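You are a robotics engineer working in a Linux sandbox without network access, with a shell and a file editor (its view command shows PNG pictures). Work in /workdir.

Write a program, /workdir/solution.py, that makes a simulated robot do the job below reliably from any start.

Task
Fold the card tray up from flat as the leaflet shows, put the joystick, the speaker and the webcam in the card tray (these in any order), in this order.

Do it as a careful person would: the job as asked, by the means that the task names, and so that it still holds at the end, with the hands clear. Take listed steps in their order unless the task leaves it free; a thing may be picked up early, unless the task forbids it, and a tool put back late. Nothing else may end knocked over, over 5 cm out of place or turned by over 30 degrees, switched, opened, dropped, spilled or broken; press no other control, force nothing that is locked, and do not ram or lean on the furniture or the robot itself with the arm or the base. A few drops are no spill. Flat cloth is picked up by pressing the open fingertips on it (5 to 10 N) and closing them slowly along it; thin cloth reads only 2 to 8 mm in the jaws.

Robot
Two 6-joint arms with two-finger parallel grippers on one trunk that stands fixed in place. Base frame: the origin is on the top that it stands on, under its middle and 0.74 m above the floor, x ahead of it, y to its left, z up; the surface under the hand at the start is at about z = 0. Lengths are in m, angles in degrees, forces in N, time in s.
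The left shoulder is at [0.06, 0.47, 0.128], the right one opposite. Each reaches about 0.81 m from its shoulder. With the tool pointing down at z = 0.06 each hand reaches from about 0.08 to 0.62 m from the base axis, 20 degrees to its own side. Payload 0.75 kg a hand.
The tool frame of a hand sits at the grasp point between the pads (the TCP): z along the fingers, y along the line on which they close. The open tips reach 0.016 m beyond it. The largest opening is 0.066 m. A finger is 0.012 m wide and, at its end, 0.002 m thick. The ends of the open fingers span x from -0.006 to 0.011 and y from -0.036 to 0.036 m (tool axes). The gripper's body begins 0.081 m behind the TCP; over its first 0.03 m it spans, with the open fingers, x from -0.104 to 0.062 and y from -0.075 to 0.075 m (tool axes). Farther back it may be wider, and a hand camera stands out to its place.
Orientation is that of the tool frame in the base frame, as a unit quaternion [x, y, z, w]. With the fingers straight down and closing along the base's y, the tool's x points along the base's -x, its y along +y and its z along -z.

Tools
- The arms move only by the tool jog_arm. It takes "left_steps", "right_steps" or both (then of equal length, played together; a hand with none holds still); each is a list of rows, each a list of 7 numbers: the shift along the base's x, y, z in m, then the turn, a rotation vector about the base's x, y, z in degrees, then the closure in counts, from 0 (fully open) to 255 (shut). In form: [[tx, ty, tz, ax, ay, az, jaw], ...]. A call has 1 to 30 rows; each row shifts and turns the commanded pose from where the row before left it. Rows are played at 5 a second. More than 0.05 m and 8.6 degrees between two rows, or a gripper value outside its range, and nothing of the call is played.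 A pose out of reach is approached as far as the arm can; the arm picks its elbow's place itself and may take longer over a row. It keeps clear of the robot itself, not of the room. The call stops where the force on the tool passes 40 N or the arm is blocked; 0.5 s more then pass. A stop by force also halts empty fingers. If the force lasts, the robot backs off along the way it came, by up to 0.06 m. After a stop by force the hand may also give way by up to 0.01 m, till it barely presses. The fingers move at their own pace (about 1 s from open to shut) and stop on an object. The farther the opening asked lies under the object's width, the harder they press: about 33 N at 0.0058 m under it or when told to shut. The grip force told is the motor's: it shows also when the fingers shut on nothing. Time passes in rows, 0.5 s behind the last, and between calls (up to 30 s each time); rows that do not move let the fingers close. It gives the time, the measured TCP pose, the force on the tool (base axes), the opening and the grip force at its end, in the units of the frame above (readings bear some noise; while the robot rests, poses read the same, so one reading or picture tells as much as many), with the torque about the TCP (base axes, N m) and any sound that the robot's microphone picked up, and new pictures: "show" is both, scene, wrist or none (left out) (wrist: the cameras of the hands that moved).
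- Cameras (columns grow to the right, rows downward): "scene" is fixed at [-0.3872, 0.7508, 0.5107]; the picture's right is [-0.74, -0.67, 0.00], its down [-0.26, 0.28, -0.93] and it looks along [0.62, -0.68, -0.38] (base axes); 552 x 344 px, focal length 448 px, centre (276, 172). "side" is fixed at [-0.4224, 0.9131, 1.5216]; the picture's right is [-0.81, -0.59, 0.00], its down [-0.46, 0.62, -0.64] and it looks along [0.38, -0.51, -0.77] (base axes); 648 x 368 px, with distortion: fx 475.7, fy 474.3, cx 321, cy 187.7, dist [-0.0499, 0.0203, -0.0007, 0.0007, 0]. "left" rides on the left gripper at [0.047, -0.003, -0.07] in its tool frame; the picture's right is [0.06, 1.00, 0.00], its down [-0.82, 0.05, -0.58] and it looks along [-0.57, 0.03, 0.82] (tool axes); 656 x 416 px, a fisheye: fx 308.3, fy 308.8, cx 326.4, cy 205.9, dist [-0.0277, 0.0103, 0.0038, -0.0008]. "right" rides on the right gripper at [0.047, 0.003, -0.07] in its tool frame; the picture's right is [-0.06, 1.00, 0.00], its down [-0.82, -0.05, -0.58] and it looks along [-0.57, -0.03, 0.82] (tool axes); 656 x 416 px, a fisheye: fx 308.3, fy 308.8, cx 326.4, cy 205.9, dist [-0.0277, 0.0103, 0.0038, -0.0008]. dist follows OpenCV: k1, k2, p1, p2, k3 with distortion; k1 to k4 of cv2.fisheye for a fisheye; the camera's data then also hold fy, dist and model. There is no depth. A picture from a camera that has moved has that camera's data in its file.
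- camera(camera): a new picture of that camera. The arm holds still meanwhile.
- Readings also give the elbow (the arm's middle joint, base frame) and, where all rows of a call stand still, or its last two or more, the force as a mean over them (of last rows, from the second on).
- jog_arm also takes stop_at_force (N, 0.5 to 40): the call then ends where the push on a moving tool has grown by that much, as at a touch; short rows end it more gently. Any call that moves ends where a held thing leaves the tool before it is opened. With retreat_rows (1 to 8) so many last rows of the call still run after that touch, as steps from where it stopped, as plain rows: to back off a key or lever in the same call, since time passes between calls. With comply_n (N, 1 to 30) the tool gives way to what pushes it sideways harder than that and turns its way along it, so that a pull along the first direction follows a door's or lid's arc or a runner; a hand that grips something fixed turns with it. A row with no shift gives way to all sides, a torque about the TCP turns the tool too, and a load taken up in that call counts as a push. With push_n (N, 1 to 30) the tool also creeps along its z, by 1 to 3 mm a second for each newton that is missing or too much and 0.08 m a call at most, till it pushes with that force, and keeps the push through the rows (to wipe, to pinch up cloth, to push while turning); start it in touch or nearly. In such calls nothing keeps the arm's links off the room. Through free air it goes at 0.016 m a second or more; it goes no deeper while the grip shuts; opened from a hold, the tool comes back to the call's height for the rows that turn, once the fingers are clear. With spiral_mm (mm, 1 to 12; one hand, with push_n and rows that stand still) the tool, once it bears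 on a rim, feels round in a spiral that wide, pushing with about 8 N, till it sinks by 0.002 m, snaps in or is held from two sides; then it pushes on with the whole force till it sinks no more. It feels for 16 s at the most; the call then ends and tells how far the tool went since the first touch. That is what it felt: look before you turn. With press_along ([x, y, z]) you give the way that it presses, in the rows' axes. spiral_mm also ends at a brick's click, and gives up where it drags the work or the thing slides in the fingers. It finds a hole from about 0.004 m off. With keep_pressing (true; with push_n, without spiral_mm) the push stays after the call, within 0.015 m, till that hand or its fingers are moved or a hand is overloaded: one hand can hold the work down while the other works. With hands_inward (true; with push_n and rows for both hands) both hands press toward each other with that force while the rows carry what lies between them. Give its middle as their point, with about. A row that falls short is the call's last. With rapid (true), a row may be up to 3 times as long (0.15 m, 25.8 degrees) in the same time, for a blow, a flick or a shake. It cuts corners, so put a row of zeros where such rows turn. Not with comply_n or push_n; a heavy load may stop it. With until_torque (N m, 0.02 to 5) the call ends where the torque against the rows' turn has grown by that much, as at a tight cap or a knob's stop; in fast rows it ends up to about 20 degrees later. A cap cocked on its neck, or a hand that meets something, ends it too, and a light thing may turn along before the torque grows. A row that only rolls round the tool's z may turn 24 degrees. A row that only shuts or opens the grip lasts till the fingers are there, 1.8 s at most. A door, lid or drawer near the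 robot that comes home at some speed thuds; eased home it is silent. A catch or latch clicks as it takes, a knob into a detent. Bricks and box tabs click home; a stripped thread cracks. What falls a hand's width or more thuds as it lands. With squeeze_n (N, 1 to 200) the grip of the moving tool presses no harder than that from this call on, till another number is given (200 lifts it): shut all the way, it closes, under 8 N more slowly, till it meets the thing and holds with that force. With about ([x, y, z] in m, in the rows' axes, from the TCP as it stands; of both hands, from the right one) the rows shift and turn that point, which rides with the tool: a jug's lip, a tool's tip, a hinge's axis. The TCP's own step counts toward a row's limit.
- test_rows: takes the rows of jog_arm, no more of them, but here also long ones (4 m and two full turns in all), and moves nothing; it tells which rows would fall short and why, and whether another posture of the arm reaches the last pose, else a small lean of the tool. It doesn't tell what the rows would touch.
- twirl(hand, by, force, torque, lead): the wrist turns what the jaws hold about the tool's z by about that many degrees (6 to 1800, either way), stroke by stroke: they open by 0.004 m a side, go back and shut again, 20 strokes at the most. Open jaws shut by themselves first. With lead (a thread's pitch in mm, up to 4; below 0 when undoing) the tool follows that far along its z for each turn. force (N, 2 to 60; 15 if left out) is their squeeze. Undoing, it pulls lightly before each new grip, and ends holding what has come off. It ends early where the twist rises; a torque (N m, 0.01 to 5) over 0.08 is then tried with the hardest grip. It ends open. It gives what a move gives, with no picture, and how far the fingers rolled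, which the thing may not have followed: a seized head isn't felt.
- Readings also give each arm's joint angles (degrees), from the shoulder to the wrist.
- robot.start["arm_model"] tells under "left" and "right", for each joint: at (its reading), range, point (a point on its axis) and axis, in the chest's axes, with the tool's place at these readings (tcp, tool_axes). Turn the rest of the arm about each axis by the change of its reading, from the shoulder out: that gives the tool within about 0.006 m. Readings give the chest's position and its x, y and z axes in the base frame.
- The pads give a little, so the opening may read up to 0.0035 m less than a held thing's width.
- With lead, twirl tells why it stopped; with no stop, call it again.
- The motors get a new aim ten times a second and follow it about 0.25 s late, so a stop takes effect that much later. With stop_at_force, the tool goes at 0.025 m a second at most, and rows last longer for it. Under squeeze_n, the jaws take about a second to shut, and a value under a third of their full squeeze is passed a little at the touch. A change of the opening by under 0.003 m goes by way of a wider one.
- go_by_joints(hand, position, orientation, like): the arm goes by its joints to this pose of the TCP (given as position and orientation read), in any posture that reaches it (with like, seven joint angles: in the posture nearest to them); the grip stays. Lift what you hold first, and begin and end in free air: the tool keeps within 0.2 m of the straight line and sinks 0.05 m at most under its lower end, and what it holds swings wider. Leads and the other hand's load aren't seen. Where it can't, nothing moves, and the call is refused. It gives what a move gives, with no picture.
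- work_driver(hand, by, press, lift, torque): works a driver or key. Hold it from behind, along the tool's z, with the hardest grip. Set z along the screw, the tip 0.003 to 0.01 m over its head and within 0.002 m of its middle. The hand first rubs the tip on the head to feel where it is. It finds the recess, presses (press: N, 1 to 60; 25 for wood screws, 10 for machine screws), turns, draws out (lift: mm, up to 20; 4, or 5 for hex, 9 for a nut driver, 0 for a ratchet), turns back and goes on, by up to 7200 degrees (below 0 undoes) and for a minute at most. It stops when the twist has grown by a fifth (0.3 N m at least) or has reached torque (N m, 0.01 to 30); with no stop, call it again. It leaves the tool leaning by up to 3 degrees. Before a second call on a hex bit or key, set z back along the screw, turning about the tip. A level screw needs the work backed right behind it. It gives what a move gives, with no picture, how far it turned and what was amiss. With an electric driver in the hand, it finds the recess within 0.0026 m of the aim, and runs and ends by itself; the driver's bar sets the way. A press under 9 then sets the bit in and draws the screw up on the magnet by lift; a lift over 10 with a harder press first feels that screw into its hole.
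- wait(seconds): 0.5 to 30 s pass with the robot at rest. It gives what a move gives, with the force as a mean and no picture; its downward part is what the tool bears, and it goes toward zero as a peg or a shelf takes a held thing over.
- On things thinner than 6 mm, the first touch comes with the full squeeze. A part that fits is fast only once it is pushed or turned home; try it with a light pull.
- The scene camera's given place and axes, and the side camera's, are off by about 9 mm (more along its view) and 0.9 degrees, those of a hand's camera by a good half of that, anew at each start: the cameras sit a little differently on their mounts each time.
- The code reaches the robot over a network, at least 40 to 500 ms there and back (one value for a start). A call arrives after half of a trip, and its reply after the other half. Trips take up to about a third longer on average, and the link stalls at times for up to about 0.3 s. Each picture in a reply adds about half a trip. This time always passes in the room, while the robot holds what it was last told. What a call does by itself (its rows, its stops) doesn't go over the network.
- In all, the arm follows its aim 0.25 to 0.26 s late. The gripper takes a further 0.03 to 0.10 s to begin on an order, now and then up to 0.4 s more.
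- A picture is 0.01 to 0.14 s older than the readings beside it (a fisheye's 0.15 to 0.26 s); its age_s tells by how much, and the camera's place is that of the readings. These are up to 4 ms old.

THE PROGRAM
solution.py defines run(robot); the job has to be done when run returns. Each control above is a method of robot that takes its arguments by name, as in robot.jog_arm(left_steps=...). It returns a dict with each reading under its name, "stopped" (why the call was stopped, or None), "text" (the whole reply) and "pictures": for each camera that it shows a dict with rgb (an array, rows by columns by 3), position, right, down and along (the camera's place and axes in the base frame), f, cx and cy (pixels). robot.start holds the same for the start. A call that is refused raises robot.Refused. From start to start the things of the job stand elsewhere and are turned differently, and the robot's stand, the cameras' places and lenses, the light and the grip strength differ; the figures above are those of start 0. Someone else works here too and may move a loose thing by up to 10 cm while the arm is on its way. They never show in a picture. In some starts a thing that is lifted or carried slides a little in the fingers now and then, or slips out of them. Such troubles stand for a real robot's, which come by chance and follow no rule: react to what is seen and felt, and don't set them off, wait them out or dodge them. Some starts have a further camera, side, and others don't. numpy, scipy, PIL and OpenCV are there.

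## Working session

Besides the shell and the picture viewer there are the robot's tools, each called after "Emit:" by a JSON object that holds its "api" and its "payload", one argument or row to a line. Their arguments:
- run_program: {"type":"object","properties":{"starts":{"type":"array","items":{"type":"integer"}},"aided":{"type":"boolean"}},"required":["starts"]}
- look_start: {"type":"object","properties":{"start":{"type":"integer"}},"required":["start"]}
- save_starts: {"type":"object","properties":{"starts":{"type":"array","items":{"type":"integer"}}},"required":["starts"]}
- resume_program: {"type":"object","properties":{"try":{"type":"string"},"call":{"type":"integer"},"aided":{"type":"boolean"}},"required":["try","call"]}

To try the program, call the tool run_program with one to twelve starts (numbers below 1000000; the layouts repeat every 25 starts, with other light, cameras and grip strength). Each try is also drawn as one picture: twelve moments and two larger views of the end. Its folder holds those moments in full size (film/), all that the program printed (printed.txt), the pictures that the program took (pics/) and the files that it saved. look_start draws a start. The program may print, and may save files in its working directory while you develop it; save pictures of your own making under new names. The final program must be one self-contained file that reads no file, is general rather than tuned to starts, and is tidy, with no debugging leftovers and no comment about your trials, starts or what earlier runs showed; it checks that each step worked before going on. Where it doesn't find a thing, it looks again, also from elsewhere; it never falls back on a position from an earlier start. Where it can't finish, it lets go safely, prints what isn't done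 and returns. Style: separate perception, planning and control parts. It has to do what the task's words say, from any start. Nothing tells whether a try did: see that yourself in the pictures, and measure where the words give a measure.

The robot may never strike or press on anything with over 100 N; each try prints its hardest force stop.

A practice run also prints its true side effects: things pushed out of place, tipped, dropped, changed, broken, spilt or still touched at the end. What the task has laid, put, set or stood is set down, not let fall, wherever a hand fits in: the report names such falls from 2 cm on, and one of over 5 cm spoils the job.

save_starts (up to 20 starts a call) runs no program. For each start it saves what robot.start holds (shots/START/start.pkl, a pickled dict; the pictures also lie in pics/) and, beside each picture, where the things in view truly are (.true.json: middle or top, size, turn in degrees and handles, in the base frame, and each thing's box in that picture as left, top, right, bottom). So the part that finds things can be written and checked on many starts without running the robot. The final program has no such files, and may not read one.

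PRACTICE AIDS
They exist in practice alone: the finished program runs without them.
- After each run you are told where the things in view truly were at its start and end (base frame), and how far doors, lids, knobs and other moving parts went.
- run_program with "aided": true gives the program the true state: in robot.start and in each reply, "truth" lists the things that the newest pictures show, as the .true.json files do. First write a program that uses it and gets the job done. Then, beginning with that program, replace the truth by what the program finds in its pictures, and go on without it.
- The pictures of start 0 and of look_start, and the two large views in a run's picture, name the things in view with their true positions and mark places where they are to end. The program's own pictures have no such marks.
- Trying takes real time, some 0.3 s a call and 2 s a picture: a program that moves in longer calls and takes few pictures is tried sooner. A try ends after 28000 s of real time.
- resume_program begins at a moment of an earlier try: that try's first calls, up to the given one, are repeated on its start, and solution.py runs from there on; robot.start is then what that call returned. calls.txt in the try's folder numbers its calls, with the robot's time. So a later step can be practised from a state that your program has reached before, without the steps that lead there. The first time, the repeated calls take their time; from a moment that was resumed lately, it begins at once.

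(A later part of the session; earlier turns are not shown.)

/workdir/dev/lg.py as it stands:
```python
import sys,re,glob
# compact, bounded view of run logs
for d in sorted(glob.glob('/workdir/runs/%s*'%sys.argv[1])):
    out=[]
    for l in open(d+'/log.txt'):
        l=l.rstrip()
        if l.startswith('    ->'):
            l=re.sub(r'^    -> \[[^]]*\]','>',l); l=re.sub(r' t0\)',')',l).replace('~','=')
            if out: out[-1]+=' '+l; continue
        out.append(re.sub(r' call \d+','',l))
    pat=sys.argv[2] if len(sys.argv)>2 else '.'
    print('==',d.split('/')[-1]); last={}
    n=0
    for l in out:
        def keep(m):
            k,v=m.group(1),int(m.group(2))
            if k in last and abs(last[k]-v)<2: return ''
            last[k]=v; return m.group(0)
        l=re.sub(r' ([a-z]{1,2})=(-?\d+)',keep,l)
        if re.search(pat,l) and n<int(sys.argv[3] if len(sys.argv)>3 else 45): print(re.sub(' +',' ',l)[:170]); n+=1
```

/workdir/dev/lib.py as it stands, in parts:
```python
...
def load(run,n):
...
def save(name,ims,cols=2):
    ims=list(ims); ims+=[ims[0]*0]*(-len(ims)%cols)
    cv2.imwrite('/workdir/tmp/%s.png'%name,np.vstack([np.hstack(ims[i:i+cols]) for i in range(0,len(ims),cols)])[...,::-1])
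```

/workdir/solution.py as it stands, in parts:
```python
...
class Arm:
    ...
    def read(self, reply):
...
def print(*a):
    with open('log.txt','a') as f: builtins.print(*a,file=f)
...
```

Emit:
{"api": "run_program", "payload": {
  "starts": [12,0,7,22],
  "aided": true
}}

```text
start 12: the program ran to its end; ended at 547 s after 166 calls; force stops 0; side effects: none; picture: runs/037_start12/film.png
truly, at the start (base frame, m): card tray middle [0.182, 0.06, 0.001], turned -87.0 degrees; joystick middle [0.115, -0.256, 0.02], turned -65.0 degrees; card tray inside top [0.186, 0.06, 0.002], turned -87.0 degrees; speaker middle [0.173, -0.229, 0.014], turned -65.0 degrees; webcam middle [0.234, -0.2, 0.018], turned -65.0 degrees; purple plug middle [0.536, 0.501, 0.007], turned 90.0 degrees; purple plug middle [0.536, 0.559, 0.007], turned 90.0 degrees; purple lead middle [0.648, 0.53, 0.003]; kit parts tray middle [0.169, -0.231, 0.006], turned -65.0 degrees; white plug middle [0.536, 0.733, 0.007], turned 90.0 degrees; folding leaflet middle [0.422, 0.121, 0.133], turned -92.0 degrees; yellow lead middle [0.648, 0.646, 0.003]; wiring chart middle [0.286, 0.82, 0.133], turned 90.0 degrees; card tray left back ear middle [0.263, 0.187, 0.001], turned to 0.0 degrees (shut 90.0, open 0.0); card tray left inner wall middle [0.172, 0.23, 0.001], turned to 0.0 degrees (shut 90.0, open 0.0); white plug middle [0.536, 0.791, 0.007], turned 90.0 degrees
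truly, at the end (base frame, m): card tray middle [0.197, 0.095, 0.001], turned -87.0 degrees; joystick middle [0.114, -0.258, 0.02], turned -65.0 degrees; card tray inside top [0.201, 0.096, 0.002], turned -87.0 degrees; speaker middle [0.172, -0.231, 0.014], turned -65.0 degrees; webcam middle [0.234, -0.202, 0.018], turned -65.0 degrees; card tray right back ear middle [0.242, -0.001, 0.025], turned to 79.6 degrees (shut 90.0, open 0.0); card tray right front ear middle [0.161, -0.004, 0.028], turned to 81.6 degrees (shut 90.0, open 0.0); card tray right inner wall middle [0.207, -0.075, 0.004], turned to 7.7 degrees (shut 90.0, open 0.0); card tray right wall top middle [0.205, -0.05, 0.001], turned to 0.0 degrees (shut 90.0, open 0.0); card tray left back ear middle [0.23, 0.197, 0.025], turned to 79.0 degrees (shut 90.0, open 0.0); card tray right outer wall middle [0.204, -0.024, 0.001], turned to 0.0 degrees (shut 90.0, open 0.0); card tray left front ear middle [0.15, 0.19, 0.028], turned to 82.5 degrees (shut 90.0, open 0.0); card tray left inner wall middle [0.186, 0.266, 0.001], turned to 0.0 degrees (shut 90.0, open 0.0); card tray left wall top middle [0.188, 0.241, 0.001], turned to 0.1 degrees (shut 90.0, open 0.0); card tray left outer wall middle [0.189, 0.215, 0.001], turned to 0.3 degrees (shut 90.0, open 0.0); card tray back wall middle [0.264, 0.1, 0.025], turned to 85.4 degrees (shut 90.0, open 0.0)
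truly, parts that move: card tray left back ear turns from 90 (shut) to 0 (open) degrees: 0 at the start, -14.3 to 136.6 on the way, 79 at the end; card tray left inner wall turns from 90 (shut) to 0 (open) degrees: 0 at the start, 0 to 0 on the way, 0 at the end; card tray left wall top turns from 90 (shut) to 0 (open) degrees: 0 at the start, -0.1 to 0.1 on the way, 0.1 at the end; card tray left outer wall turns from 90 (shut) to 0 (open) degrees: 0 at the start, -0.1 to 0.9 on the way, 0.3 at the end; card tray left front ear turns from 90 (shut) to 0 (open) degrees: 0 at the start, -27.8 to 142.4 on the way, 82.5 at the end; card tray right inner wall turns from 90 (shut) to 0 (open) degrees: 0 at the start, -0.1 to 25.9 on the way, 7.7 at the end; card tray right wall top turns from 90 (shut) to 0 (open) degrees: 0 at the start, -0.1 to 11.4 on the way, 0 at the end; card tray right outer wall turns from 90 (shut) to 0 (open) degrees: 0 at the start, -0.1 to 0.9 on the way, 0 at the end

start 0: the program ran to its end; ended at 419 s after 145 calls; force stops 3, the hardest at 44 N; side effects: none; picture: runs/037_start0/film.png
truly, at the start (base frame, m): card tray middle [0.133, 0.041, 0.001], turned -94.0 degrees; joystick middle [0.126, -0.238, 0.02], turned -110.0 degrees; card tray inside top [0.137, 0.041, 0.002], turned -94.0 degrees; speaker middle [0.186, -0.26, 0.014], turned -110.0 degrees; webcam middle [0.25, -0.283, 0.018], turned -110.0 degrees; purple plug middle [0.536, 0.501, 0.007], turned 90.0 degrees; purple plug middle [0.536, 0.559, 0.007], turned 90.0 degrees; yellow plug middle [0.538, 0.617, 0.007], turned 90.0 degrees; kit parts tray middle [0.182, -0.258, 0.006], turned -110.0 degrees; yellow plug middle [0.538,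 0.675, 0.007], turned 90.0 degrees; purple lead middle [0.648, 0.53, 0.003]; white plug middle [0.536, 0.733, 0.007], turned 90.0 degrees; yellow lead middle [0.648, 0.646, 0.003]; wiring chart middle [0.286, 0.82, 0.133], turned 90.0 degrees; white plug middle [0.536, 0.791, 0.007], turned 90.0 degrees; folding leaflet middle [0.412, 0.075, 0.133], turned -95.0 degrees
truly, at the end (base frame, m): card tray middle [0.226, 0.182, 0.001], turned -100.0 degrees; joystick middle [0.126, -0.238, 0.02], turned -110.0 degrees; card tray inside top [0.23, 0.182, 0.002], turned -100.0 degrees; speaker middle [0.186, -0.26, 0.014], turned -110.0 degrees; webcam middle [0.25, -0.283, 0.018], turned -110.0 degrees; card tray right inner wall middle [0.205, 0.065, 0.061], turned to 2.4 degrees (shut 90.0, open 0.0); card tray right wall top middle [0.204, 0.057, 0.037], turned to 61.6 degrees (shut 90.0, open 0.0); card tray right outer wall middle [0.207, 0.072, 0.018], turned to 46.0 degrees (shut 90.0, open 0.0); card tray right back ear middle [0.248, 0.08, 0.026], turned to 82.2 degrees (shut 90.0, open 0.0); card tray left front ear middle [0.204, 0.286, 0.026], turned to 79.7 degrees (shut 90.0, open 0.0); card tray right front ear middle [0.171, 0.093, 0.026], turned to 82.7 degrees (shut 90.0, open 0.0); card tray left back ear middle [0.282, 0.271, 0.026], turned to 83.2 degrees (shut 90.0, open 0.0); card tray left inner wall middle [0.256, 0.35, 0.001], turned to -0.0 degrees (shut 90.0, open 0.0); card tray left wall top middle [0.251, 0.325, 0.001], turned to 0.5 degrees (shut 90.0, open 0.0); card tray left outer wall middle [0.247, 0.3, 0.001], turned to 0.0 degrees (shut 90.0, open 0.0); card tray front wall middle [0.159, 0.194, 0.025], turned to 84.8 degrees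 (shut 90.0, open 0.0)
truly, parts that move: card tray left inner wall turns from 90 (shut) to 0 (open) degrees: 0 at the start, 0 to 0 on the way, -0 at the end; card tray left wall top turns from 90 (shut) to 0 (open) degrees: 0 at the start, 0 to 1 on the way, 0.5 at the end; card tray left outer wall turns from 90 (shut) to 0 (open) degrees: 0 at the start, -0.1 to 1 on the way, 0 at the end; card tray left back ear turns from 90 (shut) to 0 (open) degrees: 0 at the start, -23.4 to 143.9 on the way, 83.2 at the end; card tray left front ear turns from 90 (shut) to 0 (open) degrees: 0 at the start, -37.2 to 139.3 on the way, 79.7 at the end; card tray right inner wall turns from 90 (shut) to 0 (open) degrees: 0 at the start, -11.6 to 29.3 on the way, 2.4 at the end; card tray right wall top turns from 90 (shut) to 0 (open) degrees: 0 at the start, -0.1 to 118.7 on the way, 61.6 at the end; card tray right back ear turns from 90 (shut) to 0 (open) degrees: 0 at the start, -23.4 to 137.9 on the way, 82.2 at the end

start 7: the program ran to its end; ended at 522 s after 192 calls; force stops 4, the hardest at 43 N; side effects: none; picture: runs/037_start7/film.png
truly, at the start (base frame, m): card tray middle [0.152, 0.112, 0.001], turned -99.0 degrees; joystick middle [0.112, -0.312, 0.02], turned -34.0 degrees; card tray inside top [0.156, 0.112, 0.002], turned -99.0 degrees; speaker middle [0.147, -0.259, 0.014], turned -34.0 degrees; webcam middle [0.185, -0.202, 0.018], turned -34.0 degrees; folding leaflet middle [0.402, 0.08, 0.133], turned -80.0 degrees; card tray right back ear middle [0.221, -0.022, 0.001], turned to 0.0 degrees (shut 90.0, open 0.0); card tray back wall middle [0.241, 0.099, 0.001], turned to 0.0 degrees (shut 90.0, open 0.0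); card tray right outer wall middle [0.134, -0.006, 0.001], turned to 0.0 degrees (shut 90.0, open 0.0); card tray right wall top middle [0.13, -0.031, 0.001], turned to 0.0 degrees (shut 90.0, open 0.0); card tray right inner wall middle [0.127, -0.056, 0.001], turned to 0.0 degrees (shut 90.0, open 0.0); card tray left back ear middle [0.257, 0.22, 0.001], turned to 0.0 degrees (shut 90.0, open 0.0); card tray right front ear middle [0.047, 0.004, 0.001], turned to 0.0 degrees (shut 90.0, open 0.0); card tray left outer wall middle [0.17, 0.23, 0.001], turned to 0.0 degrees (shut 90.0, open 0.0); card tray front wall middle [0.064, 0.126, 0.001], turned to 0.0 degrees (shut 90.0, open 0.0); card tray left wall top middle [0.174, 0.256, 0.001], turned to 0.0 degrees (shut 90.0, open 0.0)
truly, at the end (base frame, m): card tray middle [0.167, 0.185, 0.001], turned -92.0 degrees; joystick middle [0.112, -0.312, 0.02], turned -34.0 degrees; card tray inside top [0.171, 0.185, 0.002], turned -92.0 degrees; speaker middle [0.147, -0.259, 0.014], turned -34.0 degrees; webcam middle [0.185, -0.202, 0.018], turned -34.0 degrees; card tray right inner wall middle [0.161, 0.068, 0.06], turned to 2.1 degrees (shut 90.0, open 0.0); card tray right wall top middle [0.161, 0.058, 0.037], turned to 65.6 degrees (shut 90.0, open 0.0); card tray right outer wall middle [0.162, 0.073, 0.018], turned to 45.5 degrees (shut 90.0, open 0.0); card tray left front ear middle [0.132, 0.286, 0.025], turned to 78.5 degrees (shut 90.0, open 0.0); card tray left back ear middle [0.21, 0.28, 0.026], turned to 83.2 degrees (shut 90.0, open 0.0); card tray right back ear middle [0.202, 0.095, 0.026], turned to 99.5 degrees (shut 90.0, open 0.0); card tray right front ear middle [0.124, 0.098, 0.025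], turned to 99.1 degrees (shut 90.0, open 0.0); card tray left inner wall middle [0.174, 0.356, 0.001], turned to -0.0 degrees (shut 90.0, open 0.0); card tray left wall top middle [0.173, 0.331, 0.001], turned to 0.0 degrees (shut 90.0, open 0.0); card tray left outer wall middle [0.172, 0.305, 0.001], turned to 0.0 degrees (shut 90.0, open 0.0); card tray front wall middle [0.099, 0.188, 0.025], turned to 86.7 degrees (shut 90.0, open 0.0)
truly, parts that move: card tray right back ear turns from 90 (shut) to 0 (open) degrees: 0 at the start, -11.3 to 170.7 on the way, 99.5 at the end; card tray back wall turns from 90 (shut) to 0 (open) degrees: 0 at the start, 0 to 143 on the way, 84.4 at the end; card tray right outer wall turns from 90 (shut) to 0 (open) degrees: 0 at the start, -0.1 to 86.5 on the way, 45.5 at the end; card tray right wall top turns from 90 (shut) to 0 (open) degrees: 0 at the start, -0.1 to 115.7 on the way, 65.6 at the end; card tray right inner wall turns from 90 (shut) to 0 (open) degrees: 0 at the start, -10.1 to 25 on the way, 2.1 at the end; card tray left back ear turns from 90 (shut) to 0 (open) degrees: 0 at the start, -11.3 to 145.3 on the way, 83.2 at the end; card tray right front ear turns from 90 (shut) to 0 (open) degrees: 0 at the start, -27.7 to 170.4 on the way, 99.1 at the end; card tray left outer wall turns from 90 (shut) to 0 (open) degrees: 0 at the start, 0 to 0.9 on the way, 0 at the end

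start 22: the program ran to its end; ended at 776 s after 244 calls; force stops 3, the hardest at 48 N; side effects: none; picture: runs/037_start22/film.png
truly, at the start (base frame, m): card tray middle [0.149, 0.066, 0.001], turned -90.0 degrees; joystick middle [0.215, -0.236, 0.02], turned -115.0 degrees; card tray inside top [0.153, 0.066, 0.002], turned -90.0 degrees; speaker middle [0.273, -0.263, 0.014], turned -115.0 degrees; webcam middle [0.335, -0.291, 0.018], turned -115.0 degrees; purple plug middle [0.536, 0.501, 0.007], turned 90.0 degrees; purple plug middle [0.536, 0.559, 0.007], turned 90.0 degrees; purple lead middle [0.648, 0.53, 0.003]; kit parts tray middle [0.27, -0.261, 0.006], turned -115.0 degrees; folding leaflet middle [0.367, 0.124, 0.133], turned -88.0 degrees; yellow lead middle [0.648, 0.646, 0.003]; card tray left back ear middle [0.237, 0.188, 0.001], turned to 0.0 degrees (shut 90.0, open 0.0); wiring chart middle [0.286, 0.82, 0.133], turned 90.0 degrees; card tray left inner wall middle [0.149, 0.237, 0.001], turned to 0.0 degrees (shut 90.0, open 0.0); card tray right back ear middle [0.236, -0.057, 0.001], turned to 0.0 degrees (shut 90.0, open 0.0); card tray right inner wall middle [0.148, -0.105, 0.001], turned to 0.0 degrees (shut 90.0, open 0.0)
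truly, at the end (base frame, m): card tray middle [0.184, 0.095, 0.001], turned -92.0 degrees; joystick middle [0.215, -0.236, 0.02], turned -115.0 degrees; card tray inside top [0.188, 0.095, 0.002], turned -92.0 degrees; speaker middle [0.273, -0.263, 0.014], turned -115.0 degrees; webcam middle [0.335, -0.291, 0.018], turned -115.0 degrees; card tray left wall top middle [0.187, 0.189, 0.048], turned to 90.4 degrees (shut 90.0, open 0.0); card tray right wall top middle [0.181, 0.002, 0.048], turned to 88.4 degrees (shut 90.0, open 0.0); card tray left outer wall middle [0.188, 0.191, 0.025], turned to 89.4 degrees (shut 90.0, open 0.0); card tray right outer wall middle [0.181, -0.001, 0.025], turned to 89.4 degrees (shut 90.0, open 0.0); card tray left inner wall middle [0.187, 0.186, 0.025], turned to 88.7 degrees (shut 90.0, open 0.0); card tray right inner wall middle [0.181, 0.005, 0.025], turned to 90.8 degrees (shut 90.0, open 0.0); card tray left back ear middle [0.225, 0.188, 0.024], turned to 89.5 degrees (shut 90.0, open 0.0); card tray left front ear middle [0.149, 0.19, 0.025], turned to 89.5 degrees (shut 90.0, open 0.0); card tray right front ear middle [0.142, 0.003, 0.025], turned to 89.5 degrees (shut 90.0, open 0.0); card tray right back ear middle [0.219, 0.001, 0.024], turned to 89.6 degrees (shut 90.0, open 0.0); card tray back wall middle [0.251, 0.093, 0.025], turned to 87.6 degrees (shut 90.0, open 0.0)
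truly, parts that move: card tray left back ear turns from 90 (shut) to 0 (open) degrees: 0 at the start, -14.2 to 137.8 on the way, 89.5 at the end; card tray left inner wall turns from 90 (shut) to 0 (open) degrees: 0 at the start, 0 to 98.1 on the way, 88.7 at the end; card tray right back ear turns from 90 (shut) to 0 (open) degrees: 0 at the start, -14.2 to 143.3 on the way, 89.6 at the end; card tray right inner wall turns from 90 (shut) to 0 (open) degrees: 0 at the start, -0.6 to 107 on the way, 90.8 at the end; card tray left wall top turns from 90 (shut) to 0 (open) degrees: 0 at the start, 0 to 100.4 on the way, 90.4 at the end; card tray left outer wall turns from 90 (shut) to 0 (open) degrees: 0 at the start, -0.3 to 89.5 on the way, 89.4 at the end; card tray left front ear turns from 90 (shut) to 0 (open) degrees: 0 at the start, -31.3 to 143 on the way, 89.5 at the end; card tray right wall top turns from 90 (shut) to 0 (open) degrees: 0 at the start, 0 to 89.9 on the way, 88.4 at the end
```

```bash
cd /workdir && python3 dev/lg.py 037 . 70
```

```text
== 037_start0
> (133 41 1 y-4)
26 raise_wall back 0 v13 > (134 44 1 y-7) b=11
55 fold_wall back 0 v17 > (134 44 1 y-7) b=87 lb=-9 rb=-9
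82 slide [210. 140. 0.] v20 > (219 142 1 y1)
98 raise_wall front 0 v22 > (219 143 1 y1)
116 raise_wall front 1 v26 > (219 142 1 y0) f=18
145 fold_wall front 0 v30 > (220 141 1 y0) f=90 lf=-17 rf=-17
172 fold_ears left 0 v33
 >> stopped in row 21 (left hand): the force on the tool passed its limit at 40 N (the reading
fold_ears left: stopped in row 21 (left hand): the force on the tool passed its limit at 40 N (the readings are from after the stop); the commanded pose is now the measur
208 fold_ears left 1 v36 > (216 99 1 y-4) b=76 lb=84
231 fold_ears right 0 v39
 >> stopped in row 20 (left hand): the force on the tool passed its limit at 44 N (the reading
fold_ears right: stopped in row 20 (left hand): the force on the tool passed its limit at 44 N (the readings are from after the stop); the commanded pose is now the measu
 >> stopped in row 4 (right hand): the held thing left the tool; the commanded pose is now the > (213 133 1 y-10) f=82 b=87 rf=81 rb=10
267 fold_ears right 1 v42 > (212 135 1 y-10) b=75 rb=80
290 raise_flap right 0 v45 > (213 138 1 y-10) f=86 b=79 ri=9
312 stand_flap right 0 v48 > (213 139 1 y-10) f=84 ro=45 rt=3 ri=14
338 crease_flap right 0 v51 > (217 140 1 y-10) ro=35 rt=46 ri=10
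364 tuck_flap right 0 v54
 >> stopped in row 3 (right hand): the force on the tool passed its limit at 40 N (the reading
tuck_flap right: stopped in row 3 (right hand): the force on the tool passed its limit at 40 N (the readings are from after the stop) (hand on the other arm); the command
folded 395.5 > (226 182 1 y-10)
== 037_start12
> (182 60 1 y3)
28 raise_wall back 0 v13 > (179 59 1 y2)
58 raise_wall back 1 v17 > (180 59 1 y0) b=14
89 fold_wall back 0 v21 > (179 60 1 y0) b=85
118 slide [225. 60. 0.] v24 > (222 60 1 y1)
133 raise_wall front 0 v26 > (224 59 1 y1) f=16
164 fold_wall front 0 v30 > (224 59 1 y1) f=89 lf=-13 rf=-13
193 fold_ears left 0 v33 > (227 57 1 y-1) f=80 b=75 lf=83 lb=80
232 slide [210. 60. 0.] v36 > (207 60 1 y1) b=86
248 fold_ears right 0 v38
 >> stopped in row 21 (right hand): the held thing left the tool; the commanded pose is now th > (212 64 1 y4) f=75 b=78 rf=82 rb=80
288 slide [215. 90. 0.] v41 > (202 73 1 y4) b=86
303 raise_flap right 0 v43 > (204 81 1 y4) f=80 b=92 ri=8
328 stand_flap right 0 v46 > (203 83 1 y4) b=86
356 stand_flap right 1 v49 > (202 85 1 y4)
383 stand_flap right 2 v52 > (201 87 1 y4)
410 stand_flap right 3 v55 > (199 89 1 y4)
437 stand_flap right 4 v58 > (199 90 1 y4)
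465 stand_flap right 5 v61 > (198 92 1 y3)
492 stand_flap right 6 v64 > (198 93 1 y4)
519 stand_flap right 7 v67 > (197 95 1 y3)
line 1420, in run line 1479, in run line 1213, in fold <run_path>.Failure: could not stand the flap (right) [] (197 95 1 y3 t0) f~80
== 037_start22
> (149 66 1 y0)
31 slide [135. 70. 0.4] v13 > (135 71 1 y0)
40 raise_wall back 0 v15 > (135 71 1 y-2)
71 raise_wall back 1 v19 > (135 71 1 y-4) b=12
102 fold_wall back 0 v23 > (134 71 1 y-4) b=85
132 slide [180. 150. -2.] v26 > (182 149 1 y-3)
149 raise_wall front 0 v28
 >> stopped in row 2 (left hand): the force on the tool passed its limit at 48 N (the readings
raise_wall front: stopped in row 2 (left hand): the force on the tool passed its limit at 48 N (the readings are from after the stop); the commanded pose is now the measu
190 fold_wall front 0 v32 > (183 146 1 y-3) f=89 lf=-15 rf=-15
220 slide [165. 100. 0.] v35 > (165 95 1 y0)
236 fold_ears left 0 v37
 >> stopped in row 16 (right hand): the force on the tool passed its limit at 40 N (the readin
fold_ears left: stopped in row 16 (right hand): the force on the tool passed its limit at 40 N (the readings are from after the stop); the commanded pose is now the measu
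261 fold_ears left 1 v40 > (166 91 1 y0) f=80 b=74 lf=84 lb=80 rf=-13
301 fold_ears right 0 v43
 >> stopped in row 19 (left hand): the force on the tool passed its limit at 43 N (the reading
fold_ears right: stopped in row 19 (left hand): the force on the tool passed its limit at 43 N (the readings are from after the stop); the commanded pose is now the measu
 >> stopped in row 5 (right hand): the held thing left the tool; the commanded pose is now the > (158 129 1 y-12) f=77 b=84 rf=82
341 slide [170. 80. 0.] v46 > (170 78 1 y-1) b=86
355 fold_ears right 1 v48 > (170 79 1 y0) b=73 rb=84
380 slide [170. 100. 0.] v51 > (171 99 1 y0) b=86
396 raise_flap right 0 v53 > (164 104 1 y1) f=82 lf=82
422 raise_flap right 1 v56 > (171 112 1 y-1) f=85
446 raise_flap right 2 v59 > (176 118 1 y-3) f=89 ri=8
472 stand_flap right 0 v62 > (175 118 1 y-3) f=85 b=84 ro=47 rt=3 ri=12
500 crease_flap right 0 v65 > (176 120 1 y-4) ro=38 rt=43 ri=8
531 tuck_flap right 0 v68
 2 86.7 70.2 72.6 tab u -32.41 z 13.37 w 35.8 g 1 F [-1. -9. 1.] finger [-30.2 19.1] ears 89 89
 1 88.3 80.8 76.8 tab u -22.58 z 5.25 w 20.9 g 0 F [ -2. -11. 1.] finger [-16.3 15.6] ears 89 89
 1 89.7 73.3 107.0 tab u -4.25 z 1.62 w 5.6 g 24 F [ 2. 12. -2.] finger [-3.2 15.4] ears 90 90
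 >> heard: click, click
 1 90.0 87.9 92.7 tab u -4.20 z 0.42 w 5.4 g 14 F [ 0. 7. 19.] finger [-1.5 4.2] ears 90 90
 2 89.4 86.4 92.7 tab u -5.44 z 0.61 w 40.3 g 0 F [-1. -8. 1.] finger [-22.1 9.7] ears 90 90
 1 89.4 86.4 92.7 tab u -5.44 z 0.61 w 40.3 g 0 F [ 1. 1. -5.] finger [-22. 114.6] ears 90 90
 1 89.4 86.4 92.7 tab u -5.44 z 0.61 w 50.7 g 0 F [-0. -1. 3.] finger [-3.2 94. ] ears 90 90
 3 90.5 89.9 90.6 tab u -4.28 z 0.22 w 50.6 g 0 F [-1. -1. 30.] finger [-3.5 49.1] ears 90 90 > (175 115 1 y-4) b=86 rf=90 rb=90 ro=89 rt=88 ri=91
575 raise_flap left 0 v72 > (180 114 1 y-2) b=92 lf=84 lb=95
601 raise_flap left 1 v75 > (178 108 1 y-3) lb=80
626 raise_flap left 2 v78
 >> stopped in row 16 (left hand): the held thing left the tool; the commanded pose is now the > (183 98 1 y-1) li=7
652 stand_flap left 0 v81
 4 89.4 88.4 90.7 tab u -5.45 z 0.44 w 50.1 g 0 F [ 1. 8. 23.] finger [-55.5 3.7] ears 90 90 > (183 96 1 y-2) b=88 lb=85 lo=45 lt=5 li=16
680 crease_flap left 0 v84 > (185 96 1 y-2) lo=42 lt=42 li=12
709 tuck_flap left 0 v87
 4 89.4 88.4 90.7 tab u -5.45 z 0.44 w 49.7 g 0 F [ 4. 11. 20.] finger [-56.4 3.7] ears 90 90
 3 81.6 82.3 29.4 tab u -43.79 z 37.55 w 53.8 g 0 F [-2. 6. 0.] finger [-38.9 39.4] ears 89 89
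 2 87.5 89.9 43.3 tab u -38.58 z 16.91 w 35.3 g 1 F [-2. 6. 0.] finger [-30.9 23.8] ears 89 89
 1 88.9 100.4 55.7 tab u -23.77 z 3.92 w 19.1 g 1 F [-1. 6. 1.] finger [-17.4 19.3] ears 90 90
 1 89.1 88.0 79.0 tab u -15.34 z 1.87 w 12.1 g 26 F [ 1. -6. 1.] finger [-10.1 19.3] ears 90 90
 1 89.0 84.4 84.7 tab u -13.62 z 1.80 w 12.0 g 14 F [-0. -3. 23.] finger [-9.7 15.8] ears 90 90
 2 89.4 80.9 98.1 tab u -5.47 z 1.06 w 40.4 g 0 F [-2. 6. -0.] finger [-23.6 12.4] ears 90 90
 1 89.4 80.9 98.1 tab u -5.47 z 1.06 w 40.4 g 0 F [ 1. -0. -4.] finger [-22.1 114.9] ears 90 90
 1 89.4 80.9 98.1 tab u -5.47 z 1.06 w 49.7 g 0 F [0. 1. 2.] finger [-5.4 95.2] ears 90 90
 >> heard: click, click
 3 89.5 90.4 89.1 tab u -5.12 z 0.26 w 49.7 g 0 F [ 0. -0. 26.] finger [-3.4 49. ] ears 90 90 > (184 95 1 y-2) lf=90 lb=90 lo=89 lt=90 li=89
folded 752.2 > (184 95 1 y-2)
== 037_start7
> (152 112 1 y-9)
26 slide [130. 130. -8.7] v13 > (128 130 1 y-8)
35 raise_wall back 0 v15 > (127 132 1 y-9) b=14
62 fold_wall back 0 v19 > (127 132 1 y-9) b=84
89 slide [205. 140. 8.] v22 > (202 138 1 y8)
104 raise_wall front 0 v24 > (203 138 1 y7) f=16
133 fold_wall front 0 v28 > (204 137 1 y7) f=88 lf=-12 rf=-12
160 slide [190. 110. 8.] v31 > (190 108 1 y8)
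174 fold_ears left 0 v33
 >> stopped in row 19 (right hand): the force on the tool passed its limit at 40 N (the readin
fold_ears left: stopped in row 19 (right hand): the force on the tool passed its limit at 40 N (the readings are from after the stop); the commanded pose is now the measu
208 slide [185. 110. 0.] v36 > (182 108 1 y0)
221 fold_ears left 1 v38 > (183 106 1 y-1) b=75 lb=84
243 fold_ears right 0 v41
 >> stopped in row 19 (left hand): the force on the tool passed its limit at 40 N (the reading
fold_ears right: stopped in row 19 (left hand): the force on the tool passed its limit at 40 N (the readings are from after the stop); the commanded pose is now the measu
264 slide [180. 120. 0.] v44 > (178 119 1 y0) b=84
278 fold_ears right 1 v46
 >> stopped in row 19 (left hand): the force on the tool passed its limit at 40 N (the reading
fold_ears right: stopped in row 19 (left hand): the force on the tool passed its limit at 40 N (the readings are from after the stop); the commanded pose is now the measu
312 slide [180. 120. 2.] v49 > (180 118 1 y2)
327 fold_ears right 2 v51 > (181 119 1 y3) b=74 rb=85
349 slide [160. 140. 0.] v54 > (160 140 1 y0) b=84
364 raise_flap right 0 v56 > (156 143 1 y1) f=79
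387 raise_flap right 1 v59 > (164 149 1 y-2) f=82 ri=7
409 stand_flap right 0 v62 > (163 150 1 y-2) ro=45 rt=6 ri=12
435 crease_flap right 0 v65 > (164 155 1 y-3) lf=78 ro=39 rt=44 ri=8
463 tuck_flap right 0 v68
 1 82.3 102.1 -2.3 tab u -45.77 z 45.13 w 0.0 g 13 F [ 1. 6. 17.] finger [-12.1 47.5] ears 168 168
 >> stopped in row 5 (right hand): the force on the tool passed its limit at 43 N (the reading
tuck_flap right: stopped in row 5 (right hand): the force on the tool passed its limit at 43 N (the readings are from after the stop); the commanded pose is now the measu
folded 499.6 > (167 185 1 y-2)
```

View /workdir/runs/037_start22/film.png

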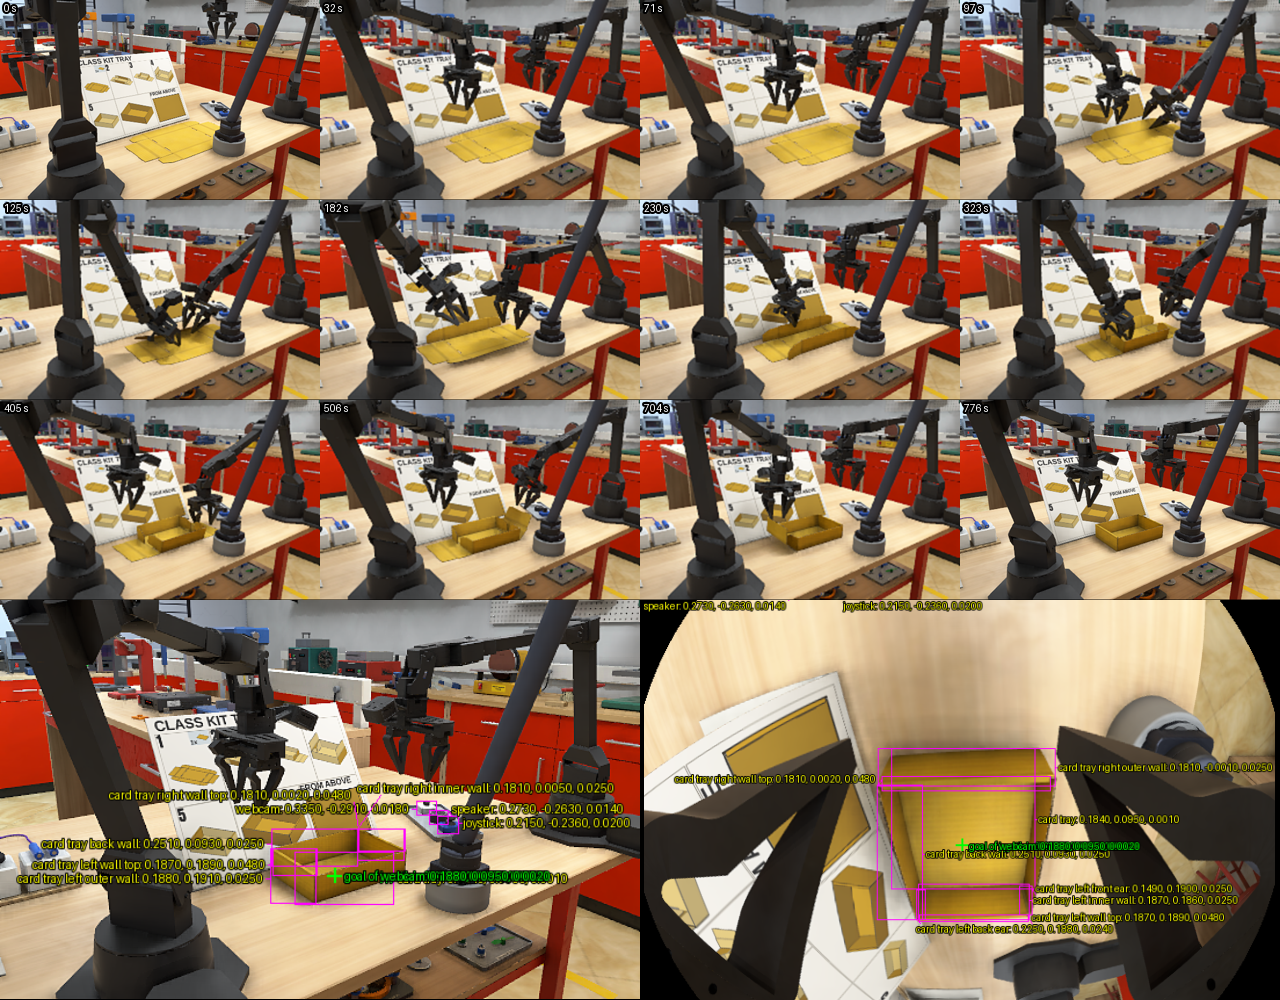

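```bash
cd /workdir && for s in 0 7; do echo == $s; tail -n 12 runs/037_start$s/moves.txt | cut -c1-190; grep -h "tuck_flap right:" runs/037_start$s/log.txt | cut -c1-300; done; echo; grep -n "" runs/037_start22/moves.txt | sed -n '/ 53[0-9] /,/ 57[0-9] /p' | cut -c1-170 | head -20; cat dev/clear.py; ls runs/037_start7/film; grep -h "passed its" runs/037*/log.txt | grep -v ">>" | cut -c1-20,120-230
```

```text
== 0
120 334 r 2 e [-1.  3.  0.] F [ 2.  8. -1.] w0.0 g26 (213 138 1 y-10 t0) f=84 b=79 lf=80 lb=83 rf=82 rb=80 ro=46 rt=3 ri=14
122 342 r 1 e [-1. -0. -1.] F [ 4.  9. -1.] w39.7 g0 (213 139 1 y-10 t0) f~84 b=79 lf=80 lb=83 rf=82 rb=80 ro=45 rt=3 ri=14
123 345 r 3 e [-0. -0. -3.] F [-2. -8.  2.] w39.7 g0 (213 139 1 y-10 t0) f=84 b=79 lf=80 lb=83 rf=82 rb=80 ro=45 rt=3 ri=14
125 348 r 1 e [-2.  2.  4.] F [ 0.  0. -3.] w1.4 g33 (215 139 1 y-10 t0) f=84 b=79 lf=80 lb=83 rf=82 rb=80 ro=49 rt=10 ri=9
126 352 r 2 e [-2.  0.  3.] F [ -5. -16.   2.] w1.5 g33 (215 137 1 y-10 t0) f=83 b=79 lf=80 lb=83 rf=82 rb=80 ro=35 rt=82 ri=3
128 360 r 3 e [-1.  0.  1.] F [-0.  2. -4.] w40.3 g0 (217 140 1 y-10 t0) f=83 b=79 lf=80 lb=83 rf=82 rb=80 ro=35 rt=46 ri=10
130 368 r 1 e [-1. -1.  2.] F [ 4.  8. -1.] w0.0 g26 (217 140 1 y-10 t0) f~83 b=79 lf=80 lb=83 rf=82 rb=80 ro=35 rt=46 ri=10
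131 372 l 4 e [-2. -1.  1.] F [ 0. -2. 28.] w49.5 g0 (217 139 1 y-10 t0) f=83 b=79 lf=80 lb=83 rf=82 rb=80 ro=35 rt=46 ri=10
132 376 r 6 e [-0. -0.  4.] F [ 1. 10. -1.] w50.3 g0 (217 139 1 y-10 t0) f=83 b=79 lf=80 lb=83 rf=87 rb=85 ro=72 rt=64 ri=18
133 378 r 3 e [ 1.  1. 17.] F [ -2. -13.  16.] w55.0 g2 (217 140 1 y-10 t0) f=84 b=82 lf=80 lb=83 rf=89 rb=98 ro=65 rt=100 ri=2
134 380 r 3 e [ 1. -1. 15.] F [ -4. -16.  17.] w54.8 g2 (217 140 1 y-10 t0) f=86 b=85 lf=80 lb=83 rf=91 rb=93 ro=62 rt=108 ri=-2
135 382 r 3 e [-0. -4. 12.] F [ -4. -18.  16.] w55.1 g4 (217 140 1 y-10 t0) f=87 b=87 lf=80 lb=83 rf=92 rb=93 ro=56 rt=119 ri=-12
tuck_flap right: stopped in row 3 (right hand): the force on the tool passed its limit at 40 N (the readings are from after the stop) (hand on the other arm); the commanded pose is now the measured one
== 7
168 447 r 1 e [-0.  1.  0.] F [1. 4. 0.] w1.6 g27 (163 150 1 y-2 t0) f=82 b=84 lf=79 lb=84 rf=84 rb=85 ro=47 rt=15 ri=6
169 451 r 2 e [-0. -1.  0.] F [ -3. -19.   0.] w1.3 g25 (165 153 1 y-3 t0) f=82 b=83 lf=78 lb=83 rf=84 rb=85 ro=32 rt=78 ri=6
171 459 r 3 e [ 0. -1. -2.] F [-1.  0. -4.] w40.3 g0 (164 155 1 y-3 t0) f=82 b=83 lf=78 lb=83 rf=84 rb=84 ro=39 rt=44 ri=8
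173 467 r 1 e [-0.  1.  1.] F [ 5. 10.  1.] w0.0 g23 (164 155 1 y-3 t0) f~82 b=83 lf=78 lb=83 rf=84 rb=84 ro=39 rt=44 ri=8
174 471 l 4 e [-2.  1. -0.] F [ 2. -2. 24.] w49.5 g0 (164 155 1 y-3 t0) f=82 b=83 lf=78 lb=83 rf=84 rb=84 ro=39 rt=44 ri=8
175 474 r 6 e [0. 1. 3.] F [ 1. 10.  0.] w48.3 g1 (164 155 1 y-3 t0) f=82 b=83 lf=78 lb=83 rf=86 rb=86 ro=70 rt=64 ri=16
176 476 r 3 e [ 1. -0. 12.] F [ -2. -17.  16.] w55.5 g3 (164 155 1 y-3 t0) f=85 b=85 lf=78 lb=83 rf=98 rb=98 ro=54 rt=105 ri=6
177 478 r 3 e [ 1. -3. 11.] F [ -2. -19.  14.] w55.3 g3 (164 155 1 y-3 t0) f=86 b=86 lf=78 lb=83 rf=92 rb=92 ro=50 rt=108 ri=5
178 480 r 3 e [ 1. -2. 11.] F [ -2. -18.  15.] w54.6 g4 (164 155 1 y-3 t0) f=87 b=86 lf=78 lb=83 rf=92 rb=94 ro=51 rt=107 ri=5
179 481 r 2 e [ 1.  4. 27.] F [ -3. -21.  23.] w36.4 g2 (164 155 1 y-3 t0) f=89 b=89 lf=78 lb=83 rf=168 rb=168 ro=72 rt=112 ri=-5
181 485 r 1 e [ 1.  9. 31.] F [ -2. -11.  21.] w21.6 g1 (164 156 1 y-3 t0) f=90 b=90 lf=78 lb=83 rf=170 rb=171 ro=80 rt=110 ri=-10
182 487 r 1 e [ 1.  8. 32.] F [ 1.  6. 17.] w0.0 g13 (164 158 1 y-3 t0) f=90 b=90 lf=78 lb=83 rf=168 rb=168 ro=82 rt=102 ri=-2
tuck_flap right: stopped in row 5 (right hand): the force on the tool passed its limit at 43 N (the readings are from after the stop); the commanded pose is now the measured one

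95:176 536 r 1 e [ 0. -2.  1.] F [ 3.  8. -1.] w0.0 g20 (176 120 1 y-4 t0) f~84 b=84 lf=82 lb=80 rf=82 rb=84 ro=38 rt=43 ri=8
96:177 540 l 4 e [-2.  1.  0.] F [ 2. -2. 18.] w50.1 g0 (176 120 1 y-4 t0) f=84 b=84 lf=82 lb=80 rf=82 rb=84 ro=38 rt=43 ri=8
97:178 544 r 6 e [ 2. -1.  3.] F [2. 9. 0.] w48.3 g0 (176 120 1 y-4 t0) f=84 b=83 lf=82 lb=80 rf=87 rb=86 ro=72 rt=60 ri=16
98:179 546 r 3 e [ 2. -2. -2.] F [ -2. -10.   4.] w53.7 g0 (176 120 1 y-4 t0) f=86 b=86 lf=82 lb=80 rf=89 rb=89 ro=78 rt=67 ri=49
99:180 548 r 2 e [ 1. -2. -4.] F [-1. -9.  1.] w35.8 g1 (176 120 1 y-4 t0) f=86 b=86 lf=82 lb=80 rf=89 rb=89 ro=87 rt=70 ri=73
100:182 553 r 1 e [ 1. -3. -1.] F [ -2. -11.   1.] w20.9 g0 (177 116 1 y-5 t0) f=86 b=86 lf=82 lb=80 rf=89 rb=89 ro=88 rt=81 ri=77
101:183 555 r 1 e [ 0. -2.  0.] F [ 2. 12. -2.] w5.6 g24 (176 117 1 y-4 t0) f=86 b=86 lf=82 lb=79 rf=90 rb=90 ro=90 rt=73 ri=107
102:184 559 r 1 e [-0. -3. -8.] F [ 0.  7. 19.] w5.4 g14 (175 116 1 y-4 t0) f=86 b=86 lf=82 lb=79 rf=90 rb=90 ro=90 rt=88 ri=93
103:185 561 r 2 e [ 1. -2. -0.] F [-1. -8.  1.] w40.3 g0 (175 115 1 y-4 t0) f=86 b=86 lf=82 lb=79 rf=90 rb=90 ro=89 rt=86 ri=93
104:186 563 r 1 e [ 3. -2. -0.] F [ 1.  1. -5.] w40.3 g0 (175 115 1 y-4 t0) f=86 b=86 lf=82 lb=79 rf=90 rb=90 ro=89 rt=86 ri=93
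105:187 567 r 1 e [ 1. -3. -0.] F [-0. -1.  3.] w50.7 g0 (175 115 1 y-4 t0) f=86 b=86 lf=82 lb=79 rf=90 rb=90 ro=89 rt=86 ri=93
106:188 572 r 3 e [ 1. -2.  0.] F [-1. -1. 30.] w50.6 g0 (175 115 1 y-4 t0) f=86 b=86 lf=82 lb=79 rf=90 rb=90 ro=90 rt=90 ri=91
import sys; sys.path.insert(0,'/workdir')
from solution import *
from scipy.spatial import cKDTree
from builtins import print
def box(x0,x1,y0,y1,z0,z1,s=6):
    g=np.meshgrid(*[np.linspace(a,b,max(2,int(abs(b-a)/s)+1)) for a,b in((x0,x1),(y0,y1),(z0,z1))]); return np.stack(g,-1).reshape(-1,3)
def cloud(w,fingers=True):
    P=[box(-22,22,-77,77,-102,-78),box(22,62,-35,35,-102,-80),box(-40,15,-27,27,-135,-100),box(-36,26,-33,33,-225,-135),box(-108,-55,-27,27,-135,-92),box(-55,-40,-20,20,-135,-100)]
    if fingers:
      for h in np.arange(0,94,4.):
        hw=min(25,5+h*.3); t=min(24,2+h*.33); c=3.5*max(0,1-h/50)
        for s in(-1,1): P.append(box(c-hw,c+hw,s*w/2,s*(w/2+t),15.6-h,15.6-h,4))
    return np.vstack(P)*MM
def gap(T1,w1,T2,w2): return cKDTree(apply(T1,cloud(w1))).query(apply(T2,cloud(w2)))[0].min()*1e3
if __name__=='__main__':
    H=lambda x,y,t:tool_at(np.array([x,y,1.5])*MM,hand_axes('right',t),TIP+X*TIP_HALF_WIDTH)
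    for yw,tw,yh,th in((70,5,-65,30),(62,12,-70,28),(35,30,-35,42),(40,32,-40,42),(45,30,-45,38)):
        print('wall',yw,tw,yh,th,[round(gap(tool_at(np.array([x,yw,z])*MM,hand_axes('left',tw),fingertip(1,.04)+X*.005),40,H(-14,yh,th),36)) for x,z in((110,4),(66,35),(37,21))])
    for tw,yh,th in((15,-40,24),(35,-40,24),(35,-45,24),(40,-40,25)):
        print('ear',tw,yh,th,[round(gap(tool_at(np.array([x,y,z])*MM,hand_axes('left',tw)),0,H(0,yh,th),50)) for x,y,z in((24,100,25),(35,60,25),(42,55,25))])
    for lean,yh,th in((25,-40,24),(30,-40,24)):
        print('flap',lean,yh,th,[round(gap(tool_at(np.array([0,y,z])*MM,turn(X,-lean)@tool_axes(-Z,Y)),0,H(0,yh,th),50)) for y,z in((96,85),(70,75),(58,48),(62,35))])
00_0s.png
01_26s.png
02_49s.png
03_83s.png
04_108s.png
05_136s.png
06_163s.png
07_212s.png
08_271s.png
09_344s.png
10_435s.png
11_522s.png
fold_ears left: stopter the stop); the commanded pose is now the measured one
fold_ears right: stofter the stop); the commanded pose is now the measured one
tuck_flap right: stofter the stop) (hand on the other arm); the commanded pose is now the measured one
raise_wall front: stfter the stop); the commanded pose is now the measured one
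fold_ears left: stopfter the stop); the commanded pose is now the measured one
fold_ears right: stofter the stop); the commanded pose is now the measured one
fold_ears left: stopfter the stop); the commanded pose is now the measured one
fold_ears right: stofter the stop); the commanded pose is now the measured one
fold_ears right: stofter the stop); the commanded pose is now the measured one
tuck_flap right: stofter the stop); the commanded pose is now the measured one
```

View /workdir/runs/037_start7/film.png

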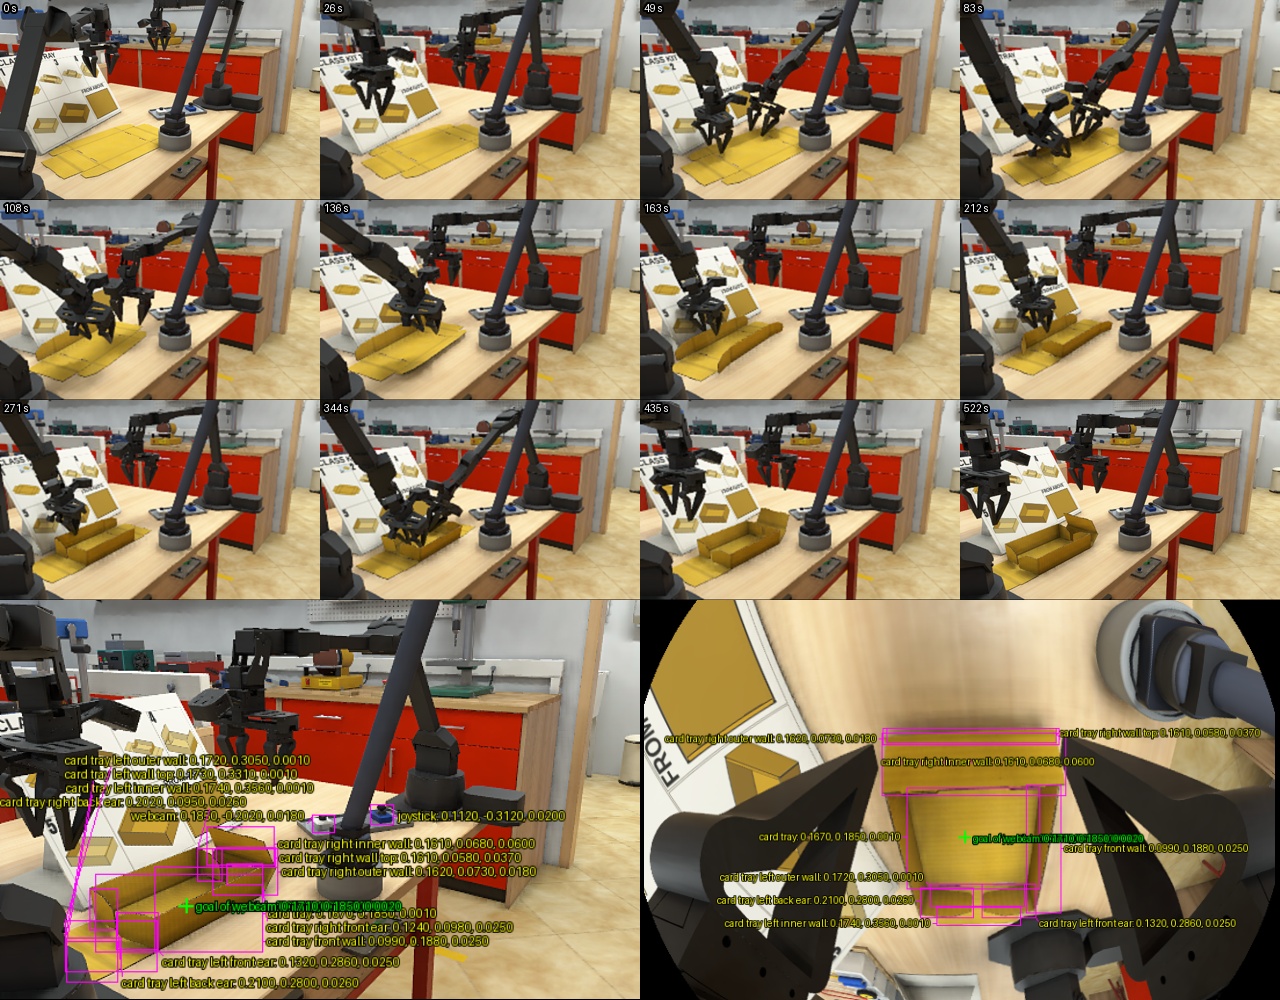

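```bash
cd /workdir && ls runs/036_start0 | grep -v "^v" | head -20; grep -n -A28 "^class EarPush" runs/036_start0/solution.py 2>/dev/null | cut -c1-150; cat > tmp/p.py <<'EOF'
exec(open('/workdir/dev/lib.py').read())
ims=[]
for s in (0,3,7,12,17,22):
    st=pickle.load(open('/workdir/shots/%d/start.pkl'%s,'rb')); ims.append(np.array(st['pictures']['right']['rgb']))
save('a',ims,2)
for s in (0,):
    T=json.load(open(glob.glob('/workdir/shots/%d/pics/*scene.true.json'%s)[0]))
    T=T['things'] if isinstance(T,dict) else T
    for t in T:
        if t['name'] in('joystick','speaker','webcam','kit parts tray','card tray inside'): print(t)
EOF
python3 tmp/p.py
```

```text
calls.txt
film
film.png
log.txt
moves.txt
printed.txt
solution.py
745:class EarPush:
746-    """A fingertip sweeps an ear inward, low on its outer face, and far enough for it to stay across the end."""
747-    OVERFOLD = 147
748-
749-    def __init__(self, card, end, wall):
750-        self.card, self.end, self.sx = card, end, WALL_SIGN[wall]
751-        self.start = card.angle(f'{end} {wall}') - 11
752-        self.wall_lean = direction(card.angle(wall))[0]
753-
754-    def at(self, angle, height=None, **how):
755-        height = height or 21 + 48 * self.wall_lean * direction(np.clip(angle, 0, 90))[1]
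756-        mirror = np.array([self.sx, SIGN[self.end]])
757-        radius, clearance = np.interp(angle, (-20, 0, 60), (34, 42, 48)), np.interp(angle, (90, 150), (1, 2.5))
758-        point = ((66 + 21 * self.wall_lean, 93.4) + direction(90 + angle) * radius + direction(angle) * clearance) * mirror
759-        opening = np.interp(angle, (40, 85), (30, 4)) * MM
760-        R = turn(Y, -self.sx * np.interp(angle, (85, 135), (0, 12))) @ hand_axes(self.end, 38)
761-        tip = fingertip(np.sign(R[0, 1] * self.sx), opening) - X * TIP_HALF_WIDTH
762-        return Step(self.card.frame @ tool_at(np.r_[point, height] * MM, R, tip), opening, **how)
763-
764-    def above(self):
765-        return self.at(self.start, 65)
766-
767-    def over(self):
768-        return ([self.above(), self.at(self.start, speed=0.08)]
769-                + [self.at(a, speed=0.05) for a in np.linspace(self.start, self.OVERFOLD, 19)[1:]])
770-
771-    def back(self):
772-        return [self.at(a, speed=0.06) for a in np.arange(self.OVERFOLD - 10, 65, -10)] + [self.at(70, 65)]
773-
{'name': 'joystick', 'centre': [0.126, -0.238, 0.02], 'size': [0.046, 0.032, 0.032], 'yaw': -110.0, 'tilt': 0, 'foot_top_z': [0.004, 0.036], 'box': [371, 179, 384, 193]}
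{'name': 'card tray inside', 'top': [0.137, 0.041, 0.002], 'size': [0.152, 0.106], 'yaw': -94.0}
{'name': 'speaker', 'centre': [0.186, -0.26, 0.014], 'size': [0.04, 0.04, 0.02], 'yaw': -110.0, 'tilt': 0, 'foot_top_z': [0.004, 0.024], 'box': [359, 173, 374, 185]}
{'name': 'webcam', 'centre': [0.25, -0.283, 0.018], 'size': [0.036, 0.036, 0.027], 'yaw': -110.0, 'tilt': 0, 'foot_top_z': [0.004, 0.031], 'box': [343, 164, 360, 176]}
{'name': 'kit parts tray', 'centre': [0.182, -0.258, 0.006], 'size': [0.11, 0.22, 0.011], 'yaw': -110.0, 'tilt': 0, 'foot_top_z': [0.0, 0.011], 'box': [329, 164, 410, 200]}
```

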